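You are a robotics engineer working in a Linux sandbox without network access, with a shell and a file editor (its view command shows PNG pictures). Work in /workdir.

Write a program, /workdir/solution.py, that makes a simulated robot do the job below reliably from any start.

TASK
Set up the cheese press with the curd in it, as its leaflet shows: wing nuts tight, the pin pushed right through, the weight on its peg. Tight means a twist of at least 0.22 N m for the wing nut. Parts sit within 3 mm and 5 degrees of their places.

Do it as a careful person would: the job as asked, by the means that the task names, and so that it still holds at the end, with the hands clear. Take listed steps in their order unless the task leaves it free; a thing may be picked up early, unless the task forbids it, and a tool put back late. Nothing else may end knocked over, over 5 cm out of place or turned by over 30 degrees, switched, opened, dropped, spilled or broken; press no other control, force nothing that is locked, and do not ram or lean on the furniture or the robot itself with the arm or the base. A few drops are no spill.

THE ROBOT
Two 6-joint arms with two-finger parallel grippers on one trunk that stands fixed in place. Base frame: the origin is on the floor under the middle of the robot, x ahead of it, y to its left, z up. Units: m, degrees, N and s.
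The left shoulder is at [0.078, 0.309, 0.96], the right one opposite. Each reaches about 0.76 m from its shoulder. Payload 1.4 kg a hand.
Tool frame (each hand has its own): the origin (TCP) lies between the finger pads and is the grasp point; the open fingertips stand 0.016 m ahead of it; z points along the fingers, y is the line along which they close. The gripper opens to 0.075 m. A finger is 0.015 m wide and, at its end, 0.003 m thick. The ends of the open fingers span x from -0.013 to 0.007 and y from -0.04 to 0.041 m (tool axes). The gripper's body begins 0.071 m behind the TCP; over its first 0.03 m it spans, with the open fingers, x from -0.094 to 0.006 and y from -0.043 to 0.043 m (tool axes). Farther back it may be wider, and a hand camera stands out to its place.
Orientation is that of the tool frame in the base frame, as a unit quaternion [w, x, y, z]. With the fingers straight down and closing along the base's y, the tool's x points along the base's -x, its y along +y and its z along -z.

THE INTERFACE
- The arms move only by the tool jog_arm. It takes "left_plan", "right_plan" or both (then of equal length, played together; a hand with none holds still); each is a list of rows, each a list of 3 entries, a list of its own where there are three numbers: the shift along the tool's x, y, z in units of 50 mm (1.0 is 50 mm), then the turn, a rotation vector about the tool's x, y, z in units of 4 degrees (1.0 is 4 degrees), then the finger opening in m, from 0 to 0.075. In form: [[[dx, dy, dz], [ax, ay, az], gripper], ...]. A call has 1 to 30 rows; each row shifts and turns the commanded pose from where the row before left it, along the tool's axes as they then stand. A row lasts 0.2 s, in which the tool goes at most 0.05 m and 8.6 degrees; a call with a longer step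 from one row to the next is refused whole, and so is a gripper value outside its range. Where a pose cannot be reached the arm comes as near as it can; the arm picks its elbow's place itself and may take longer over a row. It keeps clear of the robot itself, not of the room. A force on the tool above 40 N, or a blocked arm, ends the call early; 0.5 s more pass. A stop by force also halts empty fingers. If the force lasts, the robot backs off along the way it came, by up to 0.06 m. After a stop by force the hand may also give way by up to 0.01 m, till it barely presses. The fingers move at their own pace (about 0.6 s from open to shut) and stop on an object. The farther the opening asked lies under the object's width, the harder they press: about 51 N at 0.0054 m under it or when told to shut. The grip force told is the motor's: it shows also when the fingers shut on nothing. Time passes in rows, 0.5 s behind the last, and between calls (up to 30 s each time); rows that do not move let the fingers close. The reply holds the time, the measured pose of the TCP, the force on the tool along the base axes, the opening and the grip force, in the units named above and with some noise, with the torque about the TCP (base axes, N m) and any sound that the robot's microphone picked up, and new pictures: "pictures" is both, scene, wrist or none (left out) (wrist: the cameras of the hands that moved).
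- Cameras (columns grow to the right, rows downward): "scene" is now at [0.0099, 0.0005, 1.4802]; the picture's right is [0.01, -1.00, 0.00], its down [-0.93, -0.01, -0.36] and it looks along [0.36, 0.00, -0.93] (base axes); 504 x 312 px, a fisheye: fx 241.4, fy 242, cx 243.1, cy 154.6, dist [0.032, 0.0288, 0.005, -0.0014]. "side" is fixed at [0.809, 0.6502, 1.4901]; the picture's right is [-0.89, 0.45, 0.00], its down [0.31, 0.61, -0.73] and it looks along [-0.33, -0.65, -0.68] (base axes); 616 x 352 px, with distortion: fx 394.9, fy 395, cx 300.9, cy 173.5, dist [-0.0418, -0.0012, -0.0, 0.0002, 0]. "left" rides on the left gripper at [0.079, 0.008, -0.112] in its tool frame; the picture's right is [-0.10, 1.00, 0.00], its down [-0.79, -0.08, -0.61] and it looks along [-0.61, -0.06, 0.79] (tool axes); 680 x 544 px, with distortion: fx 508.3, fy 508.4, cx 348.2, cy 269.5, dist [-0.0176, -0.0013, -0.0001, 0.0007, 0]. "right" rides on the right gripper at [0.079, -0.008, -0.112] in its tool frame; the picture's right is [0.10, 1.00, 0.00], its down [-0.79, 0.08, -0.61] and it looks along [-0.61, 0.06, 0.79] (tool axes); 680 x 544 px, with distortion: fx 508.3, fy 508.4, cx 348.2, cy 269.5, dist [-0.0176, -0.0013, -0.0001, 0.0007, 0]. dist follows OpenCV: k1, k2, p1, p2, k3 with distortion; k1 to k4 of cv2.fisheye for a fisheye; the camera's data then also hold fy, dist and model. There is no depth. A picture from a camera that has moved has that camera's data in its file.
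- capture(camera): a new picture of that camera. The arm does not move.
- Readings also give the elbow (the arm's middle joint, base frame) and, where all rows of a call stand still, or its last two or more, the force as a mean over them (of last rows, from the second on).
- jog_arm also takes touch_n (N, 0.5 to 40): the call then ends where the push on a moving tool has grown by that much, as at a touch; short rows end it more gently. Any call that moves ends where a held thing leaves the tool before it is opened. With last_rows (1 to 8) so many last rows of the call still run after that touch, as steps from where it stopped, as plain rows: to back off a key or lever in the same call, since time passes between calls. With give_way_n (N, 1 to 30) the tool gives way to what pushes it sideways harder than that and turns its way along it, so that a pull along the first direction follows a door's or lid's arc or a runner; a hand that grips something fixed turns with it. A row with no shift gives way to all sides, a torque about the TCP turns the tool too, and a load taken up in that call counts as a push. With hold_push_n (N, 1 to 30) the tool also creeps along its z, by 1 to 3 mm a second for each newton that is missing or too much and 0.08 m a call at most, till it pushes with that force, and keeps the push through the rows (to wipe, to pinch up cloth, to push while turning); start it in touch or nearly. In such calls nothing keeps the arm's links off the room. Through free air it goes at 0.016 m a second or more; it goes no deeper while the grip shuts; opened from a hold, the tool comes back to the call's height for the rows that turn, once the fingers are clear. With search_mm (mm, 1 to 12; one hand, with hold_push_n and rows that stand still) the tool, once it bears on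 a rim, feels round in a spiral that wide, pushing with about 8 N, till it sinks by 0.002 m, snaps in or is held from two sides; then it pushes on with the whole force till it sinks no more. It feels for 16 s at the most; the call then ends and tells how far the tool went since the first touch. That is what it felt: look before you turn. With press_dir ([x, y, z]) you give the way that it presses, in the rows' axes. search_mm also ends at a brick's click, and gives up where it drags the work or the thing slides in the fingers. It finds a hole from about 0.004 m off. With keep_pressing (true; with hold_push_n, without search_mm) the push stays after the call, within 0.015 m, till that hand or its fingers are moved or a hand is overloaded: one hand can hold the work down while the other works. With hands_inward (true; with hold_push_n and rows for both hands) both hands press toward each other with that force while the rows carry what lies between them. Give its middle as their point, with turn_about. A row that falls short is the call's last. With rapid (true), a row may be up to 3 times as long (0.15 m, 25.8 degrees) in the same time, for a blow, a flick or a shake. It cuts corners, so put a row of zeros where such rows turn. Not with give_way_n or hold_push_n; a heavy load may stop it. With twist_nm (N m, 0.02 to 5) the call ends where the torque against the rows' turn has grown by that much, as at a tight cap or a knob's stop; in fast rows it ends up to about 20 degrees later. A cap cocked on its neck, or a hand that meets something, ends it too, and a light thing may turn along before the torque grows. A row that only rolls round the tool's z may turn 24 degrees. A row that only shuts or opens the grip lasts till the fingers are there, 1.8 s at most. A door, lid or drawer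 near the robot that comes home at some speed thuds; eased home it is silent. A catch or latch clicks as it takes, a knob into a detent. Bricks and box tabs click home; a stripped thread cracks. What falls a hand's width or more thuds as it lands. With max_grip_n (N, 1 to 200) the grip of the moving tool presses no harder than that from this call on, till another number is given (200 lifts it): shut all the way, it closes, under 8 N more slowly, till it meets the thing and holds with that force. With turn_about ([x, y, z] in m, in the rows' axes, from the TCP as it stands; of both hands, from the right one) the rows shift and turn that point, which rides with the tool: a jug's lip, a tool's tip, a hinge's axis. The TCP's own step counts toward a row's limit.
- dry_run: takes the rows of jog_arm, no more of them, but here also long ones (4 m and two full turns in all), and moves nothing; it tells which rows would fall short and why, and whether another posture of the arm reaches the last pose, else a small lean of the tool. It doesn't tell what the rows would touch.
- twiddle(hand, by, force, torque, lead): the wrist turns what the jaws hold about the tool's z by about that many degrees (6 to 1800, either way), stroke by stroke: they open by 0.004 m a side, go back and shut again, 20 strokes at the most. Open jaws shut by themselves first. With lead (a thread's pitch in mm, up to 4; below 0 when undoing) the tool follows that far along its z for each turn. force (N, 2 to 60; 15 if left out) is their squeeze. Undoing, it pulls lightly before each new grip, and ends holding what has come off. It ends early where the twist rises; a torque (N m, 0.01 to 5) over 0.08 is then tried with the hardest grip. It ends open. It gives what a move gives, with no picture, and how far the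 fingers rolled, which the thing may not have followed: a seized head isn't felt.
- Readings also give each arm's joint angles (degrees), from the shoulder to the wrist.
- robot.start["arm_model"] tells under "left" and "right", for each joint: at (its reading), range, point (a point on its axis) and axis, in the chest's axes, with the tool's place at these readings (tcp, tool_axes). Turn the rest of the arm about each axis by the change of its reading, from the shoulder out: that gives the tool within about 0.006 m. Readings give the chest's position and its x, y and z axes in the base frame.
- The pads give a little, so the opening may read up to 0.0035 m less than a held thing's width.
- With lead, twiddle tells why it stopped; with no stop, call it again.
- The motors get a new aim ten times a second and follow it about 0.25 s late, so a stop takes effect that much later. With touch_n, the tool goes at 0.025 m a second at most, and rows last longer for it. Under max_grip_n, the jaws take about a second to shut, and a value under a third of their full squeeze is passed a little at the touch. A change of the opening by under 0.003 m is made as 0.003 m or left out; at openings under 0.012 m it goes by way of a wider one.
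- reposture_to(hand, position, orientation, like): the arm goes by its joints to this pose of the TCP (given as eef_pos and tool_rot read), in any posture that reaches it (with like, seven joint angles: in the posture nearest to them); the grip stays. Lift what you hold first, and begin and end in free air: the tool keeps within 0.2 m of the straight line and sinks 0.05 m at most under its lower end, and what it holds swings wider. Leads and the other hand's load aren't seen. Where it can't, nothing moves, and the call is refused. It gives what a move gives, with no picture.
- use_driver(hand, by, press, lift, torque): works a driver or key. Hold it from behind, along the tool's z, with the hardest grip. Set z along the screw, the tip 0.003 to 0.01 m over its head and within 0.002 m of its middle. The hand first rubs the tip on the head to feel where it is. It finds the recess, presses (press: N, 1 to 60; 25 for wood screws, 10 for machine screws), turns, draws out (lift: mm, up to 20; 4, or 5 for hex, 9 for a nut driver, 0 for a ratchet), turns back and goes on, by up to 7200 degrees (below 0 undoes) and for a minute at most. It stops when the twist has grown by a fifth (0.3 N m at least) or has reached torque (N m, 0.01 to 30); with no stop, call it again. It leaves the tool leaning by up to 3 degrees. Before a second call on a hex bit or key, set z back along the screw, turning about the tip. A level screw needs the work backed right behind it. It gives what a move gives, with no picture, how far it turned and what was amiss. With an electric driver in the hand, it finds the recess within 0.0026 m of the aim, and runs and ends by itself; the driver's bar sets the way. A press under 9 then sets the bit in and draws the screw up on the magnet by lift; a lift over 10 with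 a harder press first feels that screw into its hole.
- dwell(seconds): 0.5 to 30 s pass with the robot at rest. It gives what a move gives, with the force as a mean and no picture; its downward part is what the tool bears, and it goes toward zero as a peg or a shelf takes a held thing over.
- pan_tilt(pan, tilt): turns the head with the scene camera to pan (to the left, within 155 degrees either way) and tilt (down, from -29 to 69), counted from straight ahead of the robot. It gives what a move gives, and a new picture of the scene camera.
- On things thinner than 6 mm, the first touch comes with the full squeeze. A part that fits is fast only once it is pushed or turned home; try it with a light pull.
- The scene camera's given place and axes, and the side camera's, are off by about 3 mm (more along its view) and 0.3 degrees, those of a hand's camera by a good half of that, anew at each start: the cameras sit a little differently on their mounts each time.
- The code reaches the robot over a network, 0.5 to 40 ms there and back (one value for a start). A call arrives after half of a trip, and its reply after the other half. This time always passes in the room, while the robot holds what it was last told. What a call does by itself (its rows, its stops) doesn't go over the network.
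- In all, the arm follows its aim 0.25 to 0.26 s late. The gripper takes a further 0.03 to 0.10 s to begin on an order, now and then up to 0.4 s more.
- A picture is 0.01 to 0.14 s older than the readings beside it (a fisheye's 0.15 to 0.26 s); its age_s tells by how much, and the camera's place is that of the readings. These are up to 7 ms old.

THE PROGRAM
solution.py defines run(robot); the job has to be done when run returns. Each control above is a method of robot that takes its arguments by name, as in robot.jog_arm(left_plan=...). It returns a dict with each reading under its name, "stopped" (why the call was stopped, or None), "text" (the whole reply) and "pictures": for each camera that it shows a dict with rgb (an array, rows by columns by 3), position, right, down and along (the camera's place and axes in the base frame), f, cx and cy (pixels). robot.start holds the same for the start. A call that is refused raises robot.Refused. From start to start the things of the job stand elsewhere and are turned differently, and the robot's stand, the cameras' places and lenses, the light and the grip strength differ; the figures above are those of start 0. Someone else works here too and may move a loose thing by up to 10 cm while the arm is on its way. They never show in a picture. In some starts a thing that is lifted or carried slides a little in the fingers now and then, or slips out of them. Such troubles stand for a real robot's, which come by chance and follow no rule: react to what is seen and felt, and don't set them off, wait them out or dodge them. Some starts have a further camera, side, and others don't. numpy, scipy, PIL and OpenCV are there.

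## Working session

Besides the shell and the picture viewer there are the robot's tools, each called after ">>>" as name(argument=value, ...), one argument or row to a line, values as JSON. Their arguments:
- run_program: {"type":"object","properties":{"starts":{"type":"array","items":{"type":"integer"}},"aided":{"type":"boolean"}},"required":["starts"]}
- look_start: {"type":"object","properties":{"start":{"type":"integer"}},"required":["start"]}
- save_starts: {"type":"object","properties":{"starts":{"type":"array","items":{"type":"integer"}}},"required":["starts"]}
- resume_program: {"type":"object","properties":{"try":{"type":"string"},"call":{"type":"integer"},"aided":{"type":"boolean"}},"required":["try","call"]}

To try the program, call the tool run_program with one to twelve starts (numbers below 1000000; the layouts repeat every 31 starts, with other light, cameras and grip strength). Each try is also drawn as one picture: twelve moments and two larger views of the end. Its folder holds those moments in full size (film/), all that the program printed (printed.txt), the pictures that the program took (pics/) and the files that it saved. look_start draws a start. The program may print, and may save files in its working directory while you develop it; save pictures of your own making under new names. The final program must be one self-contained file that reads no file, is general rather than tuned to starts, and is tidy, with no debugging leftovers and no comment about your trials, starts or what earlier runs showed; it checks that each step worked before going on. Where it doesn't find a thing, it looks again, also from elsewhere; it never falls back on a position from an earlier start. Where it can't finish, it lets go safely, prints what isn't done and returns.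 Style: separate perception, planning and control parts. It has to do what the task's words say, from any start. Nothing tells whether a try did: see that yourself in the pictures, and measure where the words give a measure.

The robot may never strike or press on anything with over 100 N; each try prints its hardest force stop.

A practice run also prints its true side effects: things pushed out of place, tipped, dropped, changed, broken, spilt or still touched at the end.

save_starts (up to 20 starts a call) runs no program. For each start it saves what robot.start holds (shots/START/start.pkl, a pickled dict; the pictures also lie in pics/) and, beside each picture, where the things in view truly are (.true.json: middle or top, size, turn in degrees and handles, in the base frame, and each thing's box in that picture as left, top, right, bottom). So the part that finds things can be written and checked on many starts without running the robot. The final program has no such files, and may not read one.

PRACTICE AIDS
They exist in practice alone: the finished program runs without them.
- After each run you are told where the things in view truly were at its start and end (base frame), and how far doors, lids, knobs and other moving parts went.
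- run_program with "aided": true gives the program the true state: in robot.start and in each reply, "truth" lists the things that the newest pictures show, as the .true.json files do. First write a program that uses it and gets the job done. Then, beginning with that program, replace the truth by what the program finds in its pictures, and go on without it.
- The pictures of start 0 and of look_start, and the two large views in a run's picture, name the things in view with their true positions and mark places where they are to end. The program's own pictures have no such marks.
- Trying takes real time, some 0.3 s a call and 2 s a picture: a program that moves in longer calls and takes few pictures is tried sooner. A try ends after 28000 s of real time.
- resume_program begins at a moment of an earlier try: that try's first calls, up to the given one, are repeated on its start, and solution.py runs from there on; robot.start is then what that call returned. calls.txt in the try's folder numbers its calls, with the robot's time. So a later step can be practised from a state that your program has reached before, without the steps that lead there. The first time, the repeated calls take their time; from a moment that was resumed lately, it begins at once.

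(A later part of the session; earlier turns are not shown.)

```bash
cd /workdir && export OMP_NUM_THREADS=1 OPENBLAS_NUM_THREADS=1 && ./build.sh dev/harness.py dev/x_run.py && cat src/90_job.py && cat dev/harness.py
```

```text
# ======================================================================================
# The job
# ======================================================================================

class Job:
    """The leaflet's steps, each checked and tried again if it goes wrong."""

    TRIES = 5
    HEAD_TURNS = ((0, 62), (8, 55), (-8, 68))

    def __init__(self, robot):
        self.hands, self.seats = Hands(robot), seats()
        self.rig, self.scene = self.hands.rig, self.hands.scene
        self.done = self.mishaps = 0

    def steps(self):
        """Pairs of a step's name and of what does it."""
        means = {"nut": ("tightening", self.tighten), "pin": ("pushing through", self.push_through),
                 "weight": ("hanging", self.hang)}
        steps = [("finding the parts", self.survey), ("clearing the base", self.clear_base),
                 ("bringing the base within reach", self.bring_base)]
        for seat in self.seats:
            doing, step = means.get(seat.kind, ("fitting", self.install))
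            steps.append((f"{doing} the {seat.kind}", functools.partial(step, seat)))
        return steps + [("taking the hands clear", self.hands.park)]

    def attempt(self, name, step):
        for _ in range(self.TRIES):
            try:
                step()
                return True
            except (Trouble, ValueError) as trouble:
                print(f"While {name}: {trouble}.")
                self.mishaps += 1
                self.recover()
        return False

    def recover(self):
        """Empties and parks the hands, and finds the press again."""
        for _ in range(3):
            try:
                self.hands.disengage()
                if self.done:
                    self.find_base()
                for hand, arm in self.hands.arms.items():
                    if self.scene.held(hand):
                        self.hands.unload(arm)
                return self.hands.park()
            except (Trouble, ValueError) as trouble:
                print(f"While clearing up: {trouble}.")

    # ---- Finding things ----

    def survey(self):
        hands, scene = self.hands, self.scene
        scene.unseen_height = 0.16
        hands.park()
        head_view = self.rig.look_from_head(*self.HEAD_TURNS[self.mishaps % 3])
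        scene.learn_table(head_view)
        scene.learn_things(head_view, hands.look_round(8))
        if not scene.all("base"):
            raise Trouble("the base is not to be seen")
        scene.unseen_height = 0
        for thing in scene.things:
            thing.recentre()

    def review(self):
        """Looks over the whole table again, for what has been missed, moved or dropped."""
        self.hands.park()
        self.scene.unseen_height = 0.12
        try:
            views = self.hands.look_round(7)
        finally:
            self.scene.unseen_height = 0
        self.scene.review(views)

    def find(self, kind, place):
        """The loose part of a kind that lies nearest to a place, seen from close by."""
        for _ in range(3):
            for thing in sorted(set(self.scene.all(kind)) & set(self.scene.loose()), key=lambda t: norm(t.middle() - place)):
                if self.hands.inspect(thing, 0.04) or self.hands.inspect(thing, 0.14):
                    return thing
                self.scene.things.remove(thing)
            self.review()
        raise Trouble(f"the {kind} is not to be seen")

    def find_base(self):
        base, = self.scene.all("base")
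        if not any(self.hands.inspect(base, radius) for radius in (0.06, 0.15, 0.15)):
            raise Trouble("the base is not to be seen")

    # ---- The steps ----

    def clear_base(self):
        """Puts aside what lies on the base."""
        for kind, place in [(thing.kind, thing.middle()) for thing in self.scene.on_base()]:
            thing = self.find(kind, place)
            mover = Mover(self.scene, self.hands.parked(), thing)
            stage = mover.staging()
            take, = mover.takes(thing.pose()[None], stage)
            if take.hand and thing in self.scene.on_base():
                if not self.hands.pick(thing, take):
                    raise Trouble(f"the {kind} has been moved")
                self.hands.put_down(self.hands.arms[take.hand], stage)

    def bring_base(self):
        base, = self.scene.all("base")
        drag = Drag(self.scene, base)
        for _ in range(12):
            for rod, way, after in drag.plan(self.scene.loose()):
                take = drag.grasp(self.hands.parked(), rod, way, after)
                if take.hand:
                    break
            else:
                return
            self.hands.drag(base, take, way, after)
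            self.hands.park()
            self.find_base()

    def fetch(self, seat):
        """Takes a part in a way in which it reaches its seat; tells the arm that holds it."""
        hands, scene = self.hands, self.scene
        host = scene.all(seat.host)[0]
        place = carry(host.pose(), seat.pose[:3, 3])
        for _ in range(6):
            thing = self.find(seat.kind, place)
            take, goal = Mover(scene, hands.parked(), thing).plan(goal_of(seat, host.pose()))
            if hands.pick(thing, take):
                if goal.exact:
                    return hands.arms[take.hand]
                hands.put_down(hands.arms[take.hand], goal)
            place = thing.middle()
        raise Trouble(f"the {seat.kind} cannot be brought to its place")

    def install(self, seat):
        """Brings a part into its seat, unless an earlier try has left it there."""
        hands, (base,) = self.hands, self.scene.all("base")
        base.assume(levelled(base.pose()), STANDING)
        if seat.tried and hands.examine(seat):
            return
        arm = self.fetch(seat)
        hands.present(arm, seat)
        (hands.insert_pin if seat.kind == "pin" else hands.insert)(arm)
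        hands.leave(arm)

    def tighten(self, seat):
        """Screws a nut down, and tries the other one again, under which the bridge may have settled."""
        self.install(seat)
        for rod in [other for other in reversed(self.seats) if other.kind == "nut" and other.thing]:
            turning = Turning(self.scene, self.hands.parked(), rod)
            if not any(self.hands.screw(rod.thing, *turning.take(rod.thing)) for _ in range(100)):
                raise Trouble("a nut does not get tight")

    def checks(self, seat):
        """Fits a part, and then yields it each time that it has been looked at again."""
        if not seat.tried:
            self.install(seat)
        for _ in range(5):
            self.install(seat)
            yield seat.thing
        raise Trouble(f"the {seat.kind} does not get right to its place")

    def take_round(self, part, pinches):
        for take in takes_round(self.scene, self.hands.parked(), part, pinches):
            self.scene.failed_takes.append(part.pose() @ take.take)
            return take
        raise Trouble(f"no hand gets round the {part.kind}")

    def push_through(self, seat):
        for pin in self.checks(seat):
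            if seat.lift() < THROUGH:
                return
            if seat.lift() < IN_SPAN:
                self.hands.squeeze_pin(seat, self.take_round(pin.parent, [squeezing(seat.lift())]))
                continue
            take, = Mover(self.scene, self.hands.parked(), pin).takes(pin.pose()[None], goal_of(seat, pin.parent.pose()))
            if take.hand:
                self.hands.resume_pin(seat, take)

    def hang(self, seat):
        """The lever has play in its fork, so it is swung to the middle by its weight."""
        for weight in self.checks(seat):
            base = self.scene.all("base")[0].pose()
            aside = carry(inverse(base), weight.middle())[1]
            if abs(aside) < 0.0025:
                return
            self.hands.swing_lever(weight, self.take_round(weight, PINCHES["weight"]), -aside * base[:3, 1])


def run(robot):
    job = Job(robot)
    steps = job.steps()
    while job.done < len(steps) and job.attempt(*steps[job.done]):
        job.done += 1
    if job.done < len(steps):
        print("Not done: " + ", ".join(name for name, _ in steps[job.done:]) + ".")
    else:
        print("The press is set up.")


# ---------------- dev harness ----------------
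import pickle, sys, types, os, time, glob, io
np.set_printoptions(suppress=True, precision=1, linewidth=200)
_G = globals(); _PIN = dict(PINCHES, N=NUT_PINCHES, L=LEVELLING_PINCHES)
class _P(pickle.Pickler):
    def persistent_id(self, o):
        if isinstance(o, type) and _G.get(o.__name__) is o and o.__module__ == __name__: return ('g', o.__name__)
        if o is pose_of: return ('g', 'pose_of')
        if isinstance(o, Shape) and o in SHAPES.values(): return ('s', next(k for k, v in SHAPES.items() if v is o))
        if isinstance(o, Pinch): return ('p', *next((k, v.index(o)) for k, v in _PIN.items() if o in v))
        if o is _S.get('robot'): return ('r',)
        if isinstance(o, Sheet): return ('n',)
class _U(pickle.Unpickler):
    def persistent_load(self, p):
        return _G[p[1]] if p[0] == 'g' else SHAPES[p[1]] if p[0] == 's' else _PIN[p[1]][p[2]] if p[0] == 'p' else _S.get('robot') if p[0] == 'r' else None
_S = {'n': 0, 'robot': object()}
def _vget(v):
    return dict(lens=v.lens, camera=v.camera, postures=v.postures, png=cv2.imencode('.png', v.rgb, [cv2.IMWRITE_PNG_COMPRESSION, 1])[1])
def _vset(v, d):
    l = d['lens']; rgb = cv2.imdecode(d['png'], 1)
    View.__init__(v, dict(rgb=rgb, f=1, cx=0, cy=0), d['camera'], {}); v.lens, v.postures = l, d['postures']
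View.__getstate__, View.__setstate__ = _vget, _vset
Table.__getstate__ = lambda t: {k: v for k, v in t.__dict__.items() if k not in ('sheet', 'blue')}
def dump(o, path):
    with open(path, 'wb') as f: _P(f).dump(o)
def undump(path):
    with open(path, 'rb') as f: return _U(f).load()
def now(): return _S['job'].rig.reading['t']
_print = print
def say(*a):
    with open('log.txt', 'a') as f: _print(f'{now():.0f}', *a, file=f)
    if a and a[0] == 'END': _print(*a, flush=True)
def print(*a, **k): say('!!', *a) if 'job' in _S and not k else _print(*a, **k)
def checkpoint(label, **extra):
    job = _S['job']; job.rig.note(job.rig.robot.dwell(seconds=0.5)); job.rig.reading = {k: v for k, v in job.rig.reading.items() if k != 'pictures'}
    dump((job, label, extra), f'ck_{now():.1f}_{label}.pkl'); say('== CK', label, 'call', job.rig.calls, 'cpu %.0f' % time.process_time())
class Tap:
    def __init__(s, robot): s._r = robot; s.start = robot.start; s.Refused = robot.Refused
    def __getattr__(s, name):
        def call(**k):
            r = getattr(s._r, name)(**k); rig = _S['job'].rig; rig.calls = getattr(rig, 'calls', 0) + 1
            tr = {t['name']: np.array(t['centre']) for t in r.get('truth') or []}
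            if 'cheese curd' in tr and 'cheese mould' in tr and norm((d := (tr['cheese curd'] - tr['cheese mould']) / MM)[:2]) < 15 and str(d) != _S.get('curd'):
                _S['curd'] = str(d); say('  TRUE curd', d, 'mould', tr['cheese mould'] / MM)
            notes = [l for l in r.get('text', '').split('\n') if (l.split(':')[0] not in r or isinstance(r[l.split(':')[0]], str)) and l.strip() and 'stops so far' not in l]
            if notes and name != 'capture': say('  NOTE', name, ' | '.join(notes)[:400].replace('; the commanded pose is now the measured one', ''), *[r[h + '_wrist_torque'] for h in HANDS if 'twist_nm' in k and h + '_plan' in k])
            return r
        return call
def begin(robot):
    robot = _S['robot'] = Tap(robot); t = robot.start['t']
    if t < 0.01:
        _S['job'] = Job(robot); return _S['job'], None, {}
    start = os.getcwd().split('_start')[-1].split('_')[0]
    found = sorted((abs(float(os.path.basename(p).split('_')[1]) - t) > 0.2, -os.path.getmtime(p), p) for p in glob.glob(f'/workdir/runs/*_start{start}*/ck_*.pkl'))
    for bad, _, path in found:
        job, label, extra = undump(path)
        off = max(norm(np.array(job.rig.reading[h + '_eef_pos']) - robot.start[h + '_eef_pos']) for h in HANDS)
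        if off < 0.002 or bad: break
    print('resume', path, t, 'off %.1f mm' % (off / MM)); assert not bad
    fresh = seats()
    for a, b in zip(fresh, job.seats): a.thing, a.tried = b.thing, getattr(b, 'tried', False)
    for a in job.rig.arms.values():
        if not hasattr(a, 'friction'): a.friction, a.play = Friction(), np.zeros(6)
    for x in job.scene.things: x.shape = x.shape if x.parent in HANDS and x.kind == 'curd' else SHAPES[x.kind]
    job.scene.__dict__.setdefault("failed_takes", []); job.seats = fresh; _S['job'] = job
    job.rig.calls = min((abs(float(c[1]) - t), int(c[0])) for c in map(str.split, open(os.path.dirname(path) + '/calls.txt')) if c[3] == 'dwell')[1]
    return job, label, extra
_follow = Scene.follow
def _logged(self, views, free, seen=None, reaches=(8, 4, 3)):
    if 'job' not in _S: return _follow(self, views, free, seen, reaches)
    before = [t.middle(views[-1].postures) for t in free]
    _follow(self, views, free, seen, reaches)
    if free and _S.get('log', True) and not (seen and len(free) > 1 and reaches != (3, 3)):
        _S['n'] += 1; t = free[-1]; dump((self, views, free, seen, reaches), f'v{_S["n"]:03d}.pkl')
        _S['last'] = f'v{_S["n"]} {t.kind} fit ' + '/'.join('%.2f' % self.fit(t, [v]) for v in views)
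        if not seen or len(free) == 1: say(' ', _S['last'], 'moved', (t.middle(views[-1].postures) - before[-1]) / MM)
Scene.follow = _logged
_catch = Scene.catch
def _caught(self, thing, views, seen=None):
    if 'job' not in _S: return _catch(self, thing, views, seen)
    before = thing.middle(views[-1].postures); log, _S['log'] = _S.get('log', True), False
    r = _catch(self, thing, views, seen); _S['log'] = log
    if (len(views) > 1 or seen and thing.kind == 'base') and r > 0.5 and norm(thing.middle(views[-1].postures) - before) < 0.0015: return r
    _S['n'] += 1; dump((self, views, [thing], seen, ()), f'v{_S["n"]:03d}.pkl')
    say(f'  v{_S["n"]} catch {thing.kind} {r:.2f} moved', (thing.middle(views[-1].postures) - before) / MM); return r
Scene.catch = _caught
def trace(cls, name, show):
    f = getattr(cls, name)
    def g(self, *a, **k):
        r = f(self, *a, **k); s = show(self, r, *a, **k)
        if s: say(s)
        return r
    setattr(cls, name, g)
def _tools(h): return ' '.join(f'{k[0]}{(a.joints() / DEG).round().astype(int)}' for k, a in h.arms.items())
trace(Hands, 'measure', lambda s, r, *a, **k: f'  {_S["last"]} lift {r[0]/MM:.1f}/{s.docking.seat.depth/MM:.0f} aside {s.docking.offsets(s.rig.postures())[1].ravel()/MM} tilt {r[2]/DEG:.1f} inhand {s.docking.thing.error.value[:3]/MM}{s.docking.thing.error.value[3:]/DEG} base {s.scene.all("base")[0].error.value[[0, 1, 5]] / [MM, MM, DEG]}')
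trace(Scene, 'confirm', lambda s, r, t, v: f'confirm {t.kind} {r} fit {s.fit(t, v):.2f} local {t.local()[:3, 3] / MM}')
trace(Levelling, 'best', lambda s, r, q: f'level {r.hand} pinch {LEVELLING_PINCHES.index(r.pinch)} cost {r.cost:.1f} with gap {s.table(q[None]).min():.1f}')
trace(Turning, 'take', lambda s, r, nut: f'turn {r[0].hand} pinch {NUT_PINCHES.index(r[0].pinch)} cost {r[0].cost * r[1] - 8:.1f} tilt {angle_between(r[0].take[:3, 2], -Z)/DEG:.0f} angle {r[1]/DEG:.0f}')
trace(Rig, 'settle', lambda s, r, arm, tool: f'    settle {(arm.tool() - tool)[:3, 3]/MM}')
trace(Rig, 'grip', lambda s, r, a, o, f=None: f'  grip {a.hand} gap {a.gap/MM:.1f} force {s.reading[a.hand + "_gripper_force"]}' if o == 0 else '')
trace(Mover, 'plan', lambda s, r, g: f'plan {s.kind} {r[0].hand} pinch {PINCHES[s.kind].index(r[0].pinch)} cost {r[0].cost:.1f} tilt {angle_between((s.thing.pose() @ r[0].take)[:3, 2], -Z)/DEG:.0f}' + ('' if r[1].exact else ' -> stage'))
trace(Hands, 'inspect', lambda s, r, t, rad: f'inspect {t.kind} {r} at {t.middle()/MM} yaw {np.arctan2(t.pose()[1,0], t.pose()[0,0])/DEG:.1f} tilt {angle_between(t.pose()[:3,2], Z)/DEG:.1f}')
trace(Drag, 'grasp', lambda s, r, p, rod, way, after: r.hand and f'drag {r.hand} rod {rod/MM:.0f} way {way/MM} cost {r.cost:.1f} z {r.pinch.point[2]/MM:.0f} from {s.base.pose()[:2,3]/MM} {np.arctan2(s.base.pose()[1,0], s.base.pose()[0,0])/DEG:.1f} to {after[:2,3]/MM} {np.arctan2(after[1,0], after[0,0])/DEG:.1f}')
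trace(Hands, 'reach_for', lambda s, r, arm, t, take: f'  reach {r} miss {(inverse(t.pose() @ take.take) @ arm.tool())[:3, 3] / MM}')
trace(Rig, 'stroke', lambda s, r, arm, st, tool, short=0: f'    stroke {short/MM:.0f} miss {(carry(arm.tool(), st.focus) - carry(st.before(tool, short), st.focus))/MM}')
trace(Hands, 'screw', lambda s, r, nut, take, a: f'screw {r} angle {a/DEG:.0f} gap {nut.local()[2,3]/MM - BRIDGE_TOP:.2f}')
trace(Rig, 'wind', lambda s, r, arm, *a: f'    wind {r} read {s.reading[arm.hand + "_wrist_torque"][2]} q6 {arm.joints()[5] / DEG:.1f}')
trace(Rig, 'scrub', lambda s, r, *a: '    scrub')
trace(Scene, 'review', lambda s, r, v: 'review ' + ', '.join(f'{t.kind} {(t.middle()/MM).round().astype(int)} {s.fit(t, v):.2f}' for t in s.loose() if t.kind != 'board'))
trace(Hands, 'watch', lambda s, r, *a, **k: '' if r else '  NO VIEWPOINT')
import traceback as _tb
def _where(self): return self.args[0] + ' <' + '>'.join(f.name for f in _tb.extract_tb(self.__traceback__)[2:] if f.name != 'g') + '>'
Trouble.__str__ = _where
trace(Scene, 'discover', lambda s, r, t, g, v: f'discover {t.kind} {r} views {len(v)} fit {s.fit(t, v):.2f} tint {s.tint(t, v):.2f} local {t.local()[:3, 3] / MM}')
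_anchor = Rig.anchor
def _anchored(self, arm):
    before, lag = arm.tool(), arm.friction.droop() + arm.aim - arm.posture.read; _anchor(self, arm)
    say(f'    anchor {arm.hand} moved', (arm.tool() - before)[:3, 3] / MM, 'lag', lag[:3] / DEG, (arm.friction.droop() + arm.aim - arm.posture.read)[:3] / DEG)
Rig.anchor = _anchored
trace(Job, 'take_round', lambda s, r, part, p: f'round {part.kind} {r.hand} width {r.pinch.width / MM:.1f} cost {r.cost:.1f} tilt {angle_between((part.pose() @ r.take)[:3, 2], -Z)/DEG:.0f}')
trace(Rig, 'glide', lambda s, r, arm, *a: 0.03 < arm.opening < arm.gap - 0.001 and f'    closing {arm.opening / MM:.1f} gap {arm.gap / MM:.1f} force {s.reading[arm.hand + "_gripper_force"]}')
trace(Hands, 'examine', lambda s, r, seat: r and seat.kind == 'weight' and f'weight aside {carry(inverse(seat.thing.parent.parent.parent.pose()), seat.thing.middle()) / MM}')
Error.centre = np.zeros(6)
_tri = Scene.triangulate
def _trid(self, thing, earlier, views):
    d = _S['job'].hands.docking; p = views[-1].postures; a = np.r_[d.offsets(p)[1][0] + d.offsets(p)[0][0] * d.seat.way]; t = p[thing.parent].pose()
    _tri(self, thing, earlier, views); m = thing.middle(p); w = next(v for v in views if v.camera is earlier.camera) if len(views) > 1 else views[0]
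    say('  cross', _S['last'], f'angle {angle_between(earlier.pose()[:3, 3] - m, w.pose()[:3, 3] - m) / DEG:.0f} from', a / MM, 'to', (d.offsets(p)[1][0] + d.offsets(p)[0][0] * d.seat.way) / MM, 'tool', (p[thing.parent].pose() - t)[:3, 3] / MM)
Scene.triangulate = _trid
```

```bash
cd /workdir && cat src/80_hands.py
```

```text
class Hands:
    """What the two hands can do with the things of a scene."""

    PARK = np.array([-22, 4, 98, 75, 90, 0]) * DEG

    def __init__(self, robot):
        self.rig, self.docking = Rig(robot), None
        self.arms = self.rig.arms
        self.scene = Scene({hand: arm.limb for hand, arm in self.arms.items()})

    def space(self, arm, **options):
        return Space(self.scene, arm.hand, self.rig.postures(), **options)

    def partner(self, arm):
        return self.arms[other_than(arm.hand)]

    def move(self, arm, joints, close=()):
        """Goes round what is in the way."""
        probes, ends, detours = hand_probes(arm.opening or arm.gap, self.scene.held(arm.hand)), (arm.joints(), joints), []
        space = self.space(arm, close=[*close, *self.nearby(arm, probes)])
        for _ in range(3):
            if stops := space.route(*ends, probes, detours=detours):
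                return self.rig.travel(arm, stops)
            detours = [stop for end in ends for stop in space.detours(end, probes)]
        raise Trouble(f"the {arm.hand} arm finds no free way")

    def nearby(self, arm, probes):
        points = carry(arm.tool(), probes)
        return [thing for thing in self.scene.things if thing.parent not in HANDS
                and thing.shape.distance(carry(inverse(thing.pose()), points)).min() < 0.01]

    def park(self, *arms):
        for arm in arms or self.arms.values():
            if effort(arm.joints(), self.PARK) > 0.15:
                self.move(arm, self.PARK)

    def parked(self):
        """The postures of the arms when they are out of each other's way."""
        return {hand: Posture(arm.limb, self.PARK, 0, WIDE_OPEN) for hand, arm in self.arms.items()}

    # ---- Looking ----

    def look_round(self, count):
        """Pictures of the whole table from both hands, taken from above whatever may stand on it."""
        scene, views = self.scene, []
        cells = np.pad(scene.cells(0.03), ((0, 0), (0, 1)), constant_values=TABLE_TOP + 0.02)
        middle = np.mean([board.middle()[1] for board in scene.all("board")])
        for hand, arm in self.arms.items():
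            arm.opening = WIDE_OPEN
            own = cells[((cells[:, 1] - middle) * arm.limb.side > -0.12) & (cells[:, 0] < 0.77)]
            for joints in survey_postures(self.space(arm), self.rig.lenses[hand], own, arm.joints(), count, scene.rng):
                with contextlib.suppress(Trouble):
                    self.move(arm, joints)
                    views.append(self.rig.look(hand))
            self.park(arm)
        return views

    def watch(self, arm, points, eyes, distances, later=(), screens=()):
        """Takes the hand's camera to where it shows the points, across the way in which the eyes look."""
        probes = hand_probes(WIDE_OPEN)
        if self.space(arm).room(arm.joints()[None], probes)[0] < 0.02:
            self.park(arm)
        arm.opening, screens = WIDE_OPEN, [*screens, *self.partner(arm).posture.bodies()]
        for joints in viewpoints(self.space(arm, later=later), self.rig.lenses[arm.hand], points, screens, eyes,
                                 self.scene.rng, distances)[:10]:
            if self.space(arm).route(arm.joints(), joints, probes, [0.018]):
                try:
                    self.move(arm, joints)
                    return True
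                except Trouble:
                    self.park(arm)
        return False

    def looks(self, thing, radius):
        """Yields views of a thing and of this much room round it: from two sides, and then from three."""
        middle, views = thing.middle(), []
        arm = min(self.arms.values(), key=lambda arm: (bool(self.scene.held(arm.hand)), norm(arm.chain.foot - middle)))
        self.park(self.partner(arm))
        points = np.vstack([carry(thing.pose(), at_most(thing.shape.sparse, 24)[0]),
                            middle + grid(*[both(radius / 2)] * 2, [0])])
        screens = [(t.shape, t.pose(self.rig.postures())) for t in self.scene.besides(thing) if t.kind != "board"]
        far = 0.2 + 0.6 * (radius + thing.shape.reach)
        for count in range(3):
            if self.watch(arm, points, [view.pose()[:3, 3] for view in views], (far, far + 0.1), screens=screens):
                views.append(self.rig.look(arm.hand))
            if count and views:
                yield views

    def inspect(self, thing, radius):
        """Looks for a thing within a radius of where it was."""
        return any(self.scene.locate(thing, views, radius) for views in self.looks(thing, radius))

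    def examine(self, seat):
        """Looks whether a part that is not known to be elsewhere is in its seat.

        If it does not show, one that might be fast there is forgotten rather than pulled at.
        """
        scene = self.scene
        seat.thing = thing = Thing(seat.kind, seat.guesses[0], seat.spread)
        thing.assume(thing.guess, seat.spread, scene.all(seat.host)[0], seat.foci.mean(axis=0))
        if sum(other.kind == seat.kind for other in scene.besides(thing)) == COUNTS[seat.kind]:
            return False
        found = any(scene.discover(thing, seat.guesses, views)
                    for views in self.looks(thing.parent if seat.host == "lever" else thing, 0.04))
        if not found and seat.kind in ("nut", "pin"):
            scene.things = scene.besides(thing)
        return found

    # ---- Taking and letting go ----

    def track(self, arm, thing):
        """Looks at a thing in front of the hand; False if it is no longer there."""
        views = [self.rig.look(arm.hand)]
        if thing.parent:
            self.scene.catch(*self.scene.all("base"), views, self.scene.press())
        return self.scene.catch(thing, views) > 0.33

    def reach_for(self, arm, thing, take):
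        """Brings the open fingers round a thing; False if it is no longer where it was."""
        def tool():
            return thing.pose() @ take.take

        def miss(short):
            return norm(carry(arm.tool(), stroke.focus) - carry(stroke.before(tool(), short), stroke.focus))

        if not self.scene.held(other_than(arm.hand)):
            self.park(self.partner(arm))
        arm.opening = take.pinch.opening
        self.move(arm, arm.reaching(tool() @ shift(-Z * BACK)), [thing])
        if not self.track(arm, thing):
            return False
        thing.recentre()
        stroke = Stroke(arm.chain, tool(), tool()[:3, 2], grid([0], both(arm.opening / 2), [FINGERTIP]), 0.028)
        for allowed in np.linspace(2, 4, 8) * MM:
            self.rig.stroke(arm, stroke, tool(), stroke.length)
            if not self.track(arm, thing):
                return False
            if miss(stroke.length) < allowed + MM:
                self.rig.stroke(arm, stroke, tool())
                arrived = miss(0) < allowed
                if not self.track(arm, thing) or miss(0) < allowed + arrived * take.pinch.width / 15:
                    return True
                self.rig.glide(arm, stroke.before(tool(), BACK))
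        raise Trouble(f"the fingers do not get round the {thing.kind}")

    def holds(self, arm):
        """Whether the hand's camera shows its part between the fingers."""
        thing = self.scene.held(arm.hand)
        return self.scene.catch(thing, [self.rig.look(arm.hand)], [thing]) > 0.25

    def seize(self, arm, thing, take):
        tool = arm.tool()
        self.rig.grip(arm, 0, SQUEEZE.get(thing.kind, 25))
        take.attach(thing, tool, arm.gap)

    def pick(self, thing, take):
        """Takes a thing and lifts it; False if it is no longer where it was."""
        arm = self.arms[take.hand]
        self.scene.failed_takes.append(thing.pose() @ take.take)
        there = self.reach_for(arm, thing, take)
        if there:
            tool, lying = arm.tool(), thing.pose()
            self.seize(arm, thing, take)
            arm.burden = BURDEN.get(thing.kind, 0)
            self.rig.advance(arm, Z * BACK, 0.008)
            if not self.holds(arm) or carry(thing.local(), thing.pivot)[2] > 0.006:
                self.rig.glide(arm, shift(Z * 0.003) @ tool)
                thing.assume(lying, FREE)
                self.let_go(arm)
                raise Trouble(f"the {thing.kind} is not in the hand as it should be")
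        self.scene.failed_takes.pop()
        return there

    def let_go(self, arm, in_air=False):
        """Eases the grip, opens the fingers a little and draws them back; what is to fall straight is let go at once."""
        width, arm.burden = arm.gap, 0
        if not in_air:
            self.rig.relax(arm)
        for spare in (0.003, 0.006, 0.009, 0.016) if width > 0.04 and not in_air else (0.016,):
            self.rig.grip(arm, min(WIDE_OPEN, width + spare))
        self.rig.advance(arm, -0.035 * arm.tool()[:3, 2], 0.007)

    def put_down(self, arm, stage):
        thing = self.scene.held(arm.hand)
        costs = stage.table(self.space(arm, close=self.scene.press()), inverse(thing.local())[None], arm.gap)[0]
        if costs.min() == np.inf:
            raise Trouble(f"the {thing.kind} cannot be put down as it is held")
        pose = stage.poses[np.argmin(costs)]
        tool = shift(-Z * 0.002) @ pose @ inverse(thing.local())
        self.move(arm, arm.reaching(shift(Z * 0.032) @ tool), [thing])
        stroke = Stroke(arm.chain, tool, -Z, carry(thing.local(), thing.shape.middle)[None], 0.016)
        self.rig.stroke(arm, stroke, tool, stroke.length)
        self.scene.follow([self.rig.look(arm.hand)], [thing])
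        self.rig.stroke(arm, stroke, shift(-Z * 0.002) @ pose @ inverse(thing.local()))
        thing.assume(pose, FREE)
        self.let_go(arm)

    def drag(self, base, take, way, after):
        """Pulls the base by a rod, unless it is no longer where it was."""
        arm = self.arms[take.hand]
        if not self.reach_for(arm, base, take):
            return
        self.rig.grip(arm, 0, SQUEEZE["base"])
        last = shift(way) @ arm.tool()
        path = arm.line(arm.tool(), last, 0.008)
        extras = [arm.exerting(joints, 5 * unit(way), arm.chain.tool(joints)[:3, 3]) for joints in path]
        self.rig.send({arm: arm.glide_rows(path, extras) + arm.still(1)}, may_stop=True)
        base.assume(levelled(shift((arm.tool() - last)[:3, 3]) @ after), LEVEL)
        self.let_go(arm)

    # ---- Fitting parts ----

    def dock(self, arm, seat):
        scene, seat.tried = self.scene, True
        self.docking = Docking(self.space(arm, close=scene.press()), scene.held(arm.hand), scene.all(seat.host)[0],
                               seat, arm.gap)
        return self.docking

    def present(self, arm, seat):
        """Brings the held part in front of its seat."""
        docking = self.dock(arm, seat)
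        self.move(arm, arm.reaching(docking.tool(seat.depth + 0.02)), self.scene.press())
        if not self.holds(arm):
            raise Trouble(f"the {docking.thing.kind} has slipped")
        self.rig.glide(arm, docking.tool(seat.depth + 0.015))
        self.attend(arm)
        self.cross_check(arm)

    def attend(self, arm, *earlier):
        """Brings the other hand's camera to where it sees the part meet its fit, but not as in the earlier views."""
        scene, docking, postures, watcher = self.scene, self.docking, self.rig.postures(), self.partner(arm)
        last = docking.tool(docking.drop)
        later = np.nan_to_num(arm.chain.solve(np.array([last, last @ shift(-Z * 0.035)])))
        screens = [(t.shape, t.pose(postures)) for t in scene.press() + [docking.thing]]
        eyes = [arm.limb.camera.pose(postures)[:3, 3]] + 2 * [view.pose()[:3, 3] for view in earlier]
        for last_try in (False, False, True):
            watching = self.watch(watcher, docking.sights(scene.press()), eyes, (0.22, 0.48), later, screens)
            docking.eyes = HANDS if watching else [arm.hand]
            with contextlib.suppress(() if last_try else Trouble):
                return self.measure(14)
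            eyes.append(watcher.limb.camera.pose(self.rig.postures())[:3, 3])

    def cross_check(self, arm):
        """Watches the part from a second side, since one camera cannot tell how far off it is."""
        watcher = self.partner(arm)
        if watcher.hand in self.docking.eyes:
            earlier = self.rig.look(watcher.hand)
            self.attend(arm, earlier)
            self.scene.triangulate(self.docking.thing, earlier, [self.rig.look(hand) for hand in self.docking.eyes])

    def measure(self, reach=8):
        """Looks how the held part stands to its seat."""
        scene, thing = self.scene, self.docking.thing
        views = [self.rig.look(hand) for hand in self.docking.eyes]
        things, doubts = scene.press() + [thing], scene.shifting(self.docking.host) + [thing]
        scene.follow(views, doubts, things, (reach, reach // 2))
        for doubted in doubts:
            if scene.catch(doubted, views, things) < (0.45 if doubted.kind == "base" else 0.22):
                raise Trouble(f"the {doubted.kind} is not where it should be")
        scene.follow(views, things, things, (3, 3))
        return self.docking.errors(self.rig.postures())

    def enter(self, arm):
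        """Lines the part up in front of its fit and makes the stroke that brings it in."""
        def tool():
            return shift(docking.trim) @ docking.tool(max(seat.depth - seat.entry, docking.drop - 0.5 * MM))

        docking, seat = self.docking, self.docking.seat
        stroke = Stroke(arm.chain, tool(), -docking.way(), carry(docking.thing.local(), seat.foci), seat.entry + 0.011)
        self.rig.stroke(arm, stroke, tool(), seat.entry + 0.011)
        self.measure()
        for allowed in np.linspace(1, 1.8, 4) * MM + norm(docking.trim):
            self.rig.stroke(arm, stroke, tool(), seat.entry + 0.007)
            if self.measure()[1] < allowed:
                break
        self.rig.stroke(arm, stroke, tool())
        if seat.push:
            self.rig.scrub(arm, tool(), stroke.focus, stroke.way, seat.push)

    def sink(self, arm):
        """Works the part along its fit for as long as it goes, only a little at a time till it is surely in."""
        docking, depth = self.docking, self.docking.seat.depth
        last, (lift, aside, _) = depth + 0.5 * MM, self.measure()
        while docking.drop + 0.0015 < lift < last - MM and aside < docking.leeway(lift, 0.003):
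            bite, size = (0.06, 1) if lift < depth - 0.004 else (0.007, 0.8)
            self.rig.ease(arm, docking.tool(lift), docking.tool(max(docking.drop - 0.003, lift - bite)), 0.003, size)
            last, (lift, aside, _) = lift, self.measure()
        return lift, aside

    def insert(self, arm):
        """Brings the part in, as far as it is to go before it is let go."""
        depth, end = self.docking.seat.depth, self.docking.drop
        for count, allowed in enumerate(np.linspace(1.8, 3, 8) * MM):
            if count in (2, 5):
                self.cross_check(arm)
            self.enter(arm)
            lift, aside = self.sink(arm)
            if lift < end + np.clip((depth - end) / 5, 0.002, 0.006) and aside < self.docking.leeway(lift, allowed):
                return
            self.docking.missed(self.rig.postures(), self.scene.rng)
            self.back_out(arm)
        raise Trouble(f"the {self.docking.thing.kind} does not go into its place")

    def back_out(self, arm):
        docking, depth = self.docking, self.docking.seat.depth
        if docking.thing.kind == "pin" and docking.errors(self.rig.postures())[0] < depth - 0.003:
            self.wriggle(arm, depth)
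        lift, aside, _ = docking.errors(self.rig.postures())
        if lift < depth + 0.01 and aside < 0.02:
            self.rig.advance(arm, docking.way() * (depth + 0.012 - lift))

    def leave(self, arm):
        """Lets go of a part in its seat, and looks whether it stays there."""
        docking, self.docking = self.docking, None
        docking.settle(self.rig.postures())
        try:
            self.let_go(arm, docking.drop > 0)
        except Trouble:
            self.park(self.partner(arm), arm)
        if not self.scene.confirm(docking.thing, [self.rig.look(hand) for hand in docking.eyes]):
            raise Trouble(f"the {docking.thing.kind} does not sit well")
        docking.seat.thing = docking.thing

    # ---- The pin ----

    def wriggle_rows(self, arm, push):
        lift = self.docking.errors(self.rig.postures())[0]
        return arm.wriggle_rows(self.docking.tool(lift), self.docking.pose(lift)[:3, 3], -push * self.docking.way())

    def wriggle(self, arm, end):
        """Twists the pin along its tight fit to a lift, or as far as it goes; a plain push would shove the press.

        Tells the last lift at which the pin has been seen in line with its hole.
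        """
        lift, aside, _ = self.measure()
        sense, lifts = 1 if end < self.docking.seat.depth else -1, [np.inf]
        while aside < np.interp(self.docking.seat.depth - lift, [0.001, 0.004], [0.002, 0.004]):
            lifts.append(lift)
            if sense * (lift - end) < 0 or len(lifts) > 4 and sense * (lifts[-4] - lift) < MM:
                break
            self.rig.send({arm: self.wriggle_rows(arm, sense * PIN_PUSH)})
            lift, aside, _ = self.measure()
        self.rig.relax(arm)
        return lifts[-1]

    def start_pin(self, arm):
        """Brings the pin through the first cheek of the fork, up to the lever."""
        for count in range(8):
            if count in (2, 5):
                self.cross_check(arm)
            self.enter(arm)
            if self.wriggle(arm, AT_LEVER) < self.docking.seat.depth - 0.004:
                return
            self.docking.missed(self.rig.postures(), self.scene.rng)
            self.back_out(arm)
        raise Trouble("the pin does not find the hole in the fork")

    def thread_lever(self, arm):
        """The other hand holds the lever level, and shifts it to and fro till the pin finds its hole."""
        def level(shifts):
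            lowered = shift(np.outer(shifts, X) - Z * MM) @ turn(-Y * 1.2 * DEG, seat.foci[0])
            return bridge.pose() @ seat.pose @ lowered @ inverse(lever.local())

        helper, (lever,), bridge = self.partner(arm), self.scene.all("lever"), self.docking.host
        seat = seat_of("lever")
        take = Levelling(self.scene, self.rig.postures(), helper.hand).best(arm.joints())
        if not self.reach_for(helper, lever, take):
            raise Trouble("the lever is not in its fork")
        try:
            self.rig.grip(helper, 0, 10)
            lever.assume(inverse(helper.tool()) @ lever.pose(), spread_of(0.6, 0.3), helper.hand, seat.foci[0])
            self.scene.follow([self.rig.look(helper.hand)], [lever])
            for sweep in np.minimum(np.arange(7) * 0.75, 3) * MM:
                self.rig.settle(helper, level([0])[0])
                centres = helper.centres(level(sweep * np.sin(np.linspace(0, 2 * np.pi, 24))))
                self.rig.send({arm: self.wriggle_rows(arm, PIN_PUSH), helper: helper.hum_rows(centres, 0.9)})
                if self.measure()[0] < IN_LEVER:
                    break
        finally:
            threaded = self.docking.errors(self.rig.postures())[0] < IN_LEVER
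            lever.assume(seat.pose if threaded else seat.tipping @ seat.pose, PINNED if threaded else seat.spread,
                         bridge, seat.foci[0])
            self.let_go(helper)

    def work_pin(self, arm):
        """Works the pin on through the lever and into the second cheek, as far as that goes well."""
        with contextlib.suppress(Trouble):
            for _ in range(3):
                if self.docking.errors(self.rig.postures())[0] > IN_LEVER:
                    with contextlib.suppress(Trouble):
                        self.thread_lever(arm)
                    self.attend(arm)
                if self.wriggle(arm, IN_CHEEK) < IN_SPAN:
                    break

    def insert_pin(self, arm):
        pin = self.docking.thing
        pin.assume(pin.local(), spread_of(0.7, 0.6), arm.hand, pin.pivot)
        self.start_pin(arm)
        self.work_pin(arm)

    def resume_pin(self, seat, take):
        """Takes a pin that still stands far out of the fork by its head again, and works it on."""
        arm, pin = self.arms[take.hand], seat.thing
        if self.reach_for(arm, pin, take):
            self.seize(arm, pin, take)
            pin.assume(pin.local(), spread_of(0.7, 0.6), arm.hand, pin.pivot)
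            try:
                self.dock(arm, seat)
                self.attend(arm)
                self.work_pin(arm)
            finally:
                self.docking = None
                pin.assume(pin.pose(self.rig.postures()), LOCATED)
                self.let_go(arm)

    def squeeze_pin(self, seat, take):
        """Presses the pin home between the fingers, which puts no load on the press."""
        arm, bridge, lift = self.arms[take.hand], seat.thing.parent, seat.lift()
        if self.reach_for(arm, bridge, take):
            tool = arm.tool()
            try:
                self.rig.grip(arm, take.pinch.width + 0.002, 200)
                for closed in np.arange(0.002, lift + 0.011, 0.004):
                    arm.opening = take.pinch.width - closed
                    self.rig.glide(arm, shift(bridge.pose()[:3, 1] * min(closed - 0.002, lift) / 2) @ tool)
            finally:
                bridge.assume(seat_of("bridge").pose, SEATED, bridge.parent, bridge.pivot)
                self.let_go(arm)

    # ---- The wing nuts ----

    def screw(self, nut, take, angle):
        """One stroke on a nut; True once it is down on the bridge and tight."""
        arm, rig = self.arms[take.hand], self.rig
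        if not self.reach_for(arm, nut, take):
            raise Trouble("the nut is not on its rod")
        rig.grip(arm, 0, 20)
        if arm.gap < take.pinch.width - 0.006:
            self.let_go(arm)
            return False
        start, gap, axis = arm.tool(), thread_left(nut), pose_of(nut.parent.pose()[:3, :3], nut.pose()[:3, 3])
        tight = rig.wind(arm, axis, angle, (7.4 if gap > LAST_TURN else 3.5) * DEG, 0.2) and gap < 2 * LAST_TURN
        if tight:
            rig.grip(arm, 0, 200)
            rig.relax(arm)
            tight = rig.wind(arm, axis, 18 * DEG, 0.8 * DEG, FIRM_TWIST)
        turned = -rotation_vector(arm.tool() @ inverse(start))[2]
        turned = (turned + np.pi / 2) % (2 * np.pi) - np.pi / 2
        nut.assume(nut.local() @ shift(-Z * turned * PITCH * MM / (2 * np.pi)) @ turn(-Z * turned), ON_THREAD, nut.parent)
        self.scene.follow([rig.look(arm.hand)], [nut.parent, nut])
        self.let_go(arm)
        return tight

    # ---- The weight ----

    def swing_lever(self, weight, take, vector):
        """Takes the weight's load off the lever, and shifts both sideways."""
        arm, lever = self.arms[take.hand], weight.parent
        if self.reach_for(arm, weight, take):
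            tool = shift(vector + Z * MM) @ arm.tool() @ shift(Y * carry(inverse(arm.tool()), weight.middle()))
            try:
                self.rig.grip(arm, 0, SQUEEZE["weight"])
                arm.burden = BURDEN["weight"]
                self.rig.ease(arm, arm.tool(), tool, MM, 1.2)
                self.rig.ease(arm, tool, shift((tool - arm.tool())[:3, 3] * [0.8, 0.8, 0]) @ tool, MM, 1.2)
            finally:
                lever.assume(seat_of("lever").pose, PINNED, lever.parent, lever.pivot)
                self.let_go(arm)

    # ---- After a mishap ----

    def disengage(self):
        """Takes the hands away from whatever they touch; a part that is still held stays in its hand."""
        for arm in sorted(self.arms.values(), key=lambda arm: bool(self.scene.held(arm.hand))):
            thing = self.scene.held(arm.hand)
            with contextlib.suppress(Trouble):
                if thing and not self.holds(arm) and arm.gap < 0.003:
                    self.scene.things.remove(thing)
                    self.let_go(arm)
                elif thing and self.docking:
                    self.docking.eyes = [arm.hand]
                    self.back_out(arm)
                elif not thing and not arm.opening:
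                    self.let_go(arm)
            with contextlib.suppress(Trouble):
                self.park(arm)
        self.docking = None
        self.park()

    def unload(self, arm):
        """Puts the held part on a free place: as it should stand if that can be done, else as it is held."""
        thing = self.scene.held(arm.hand)
        mover = Mover(self.scene, self.rig.postures(), thing)
        try:
            self.put_down(arm, mover.staging())
        except Trouble:
            if not thing.parent:
                raise
            self.put_down(arm, mover.as_held())
```

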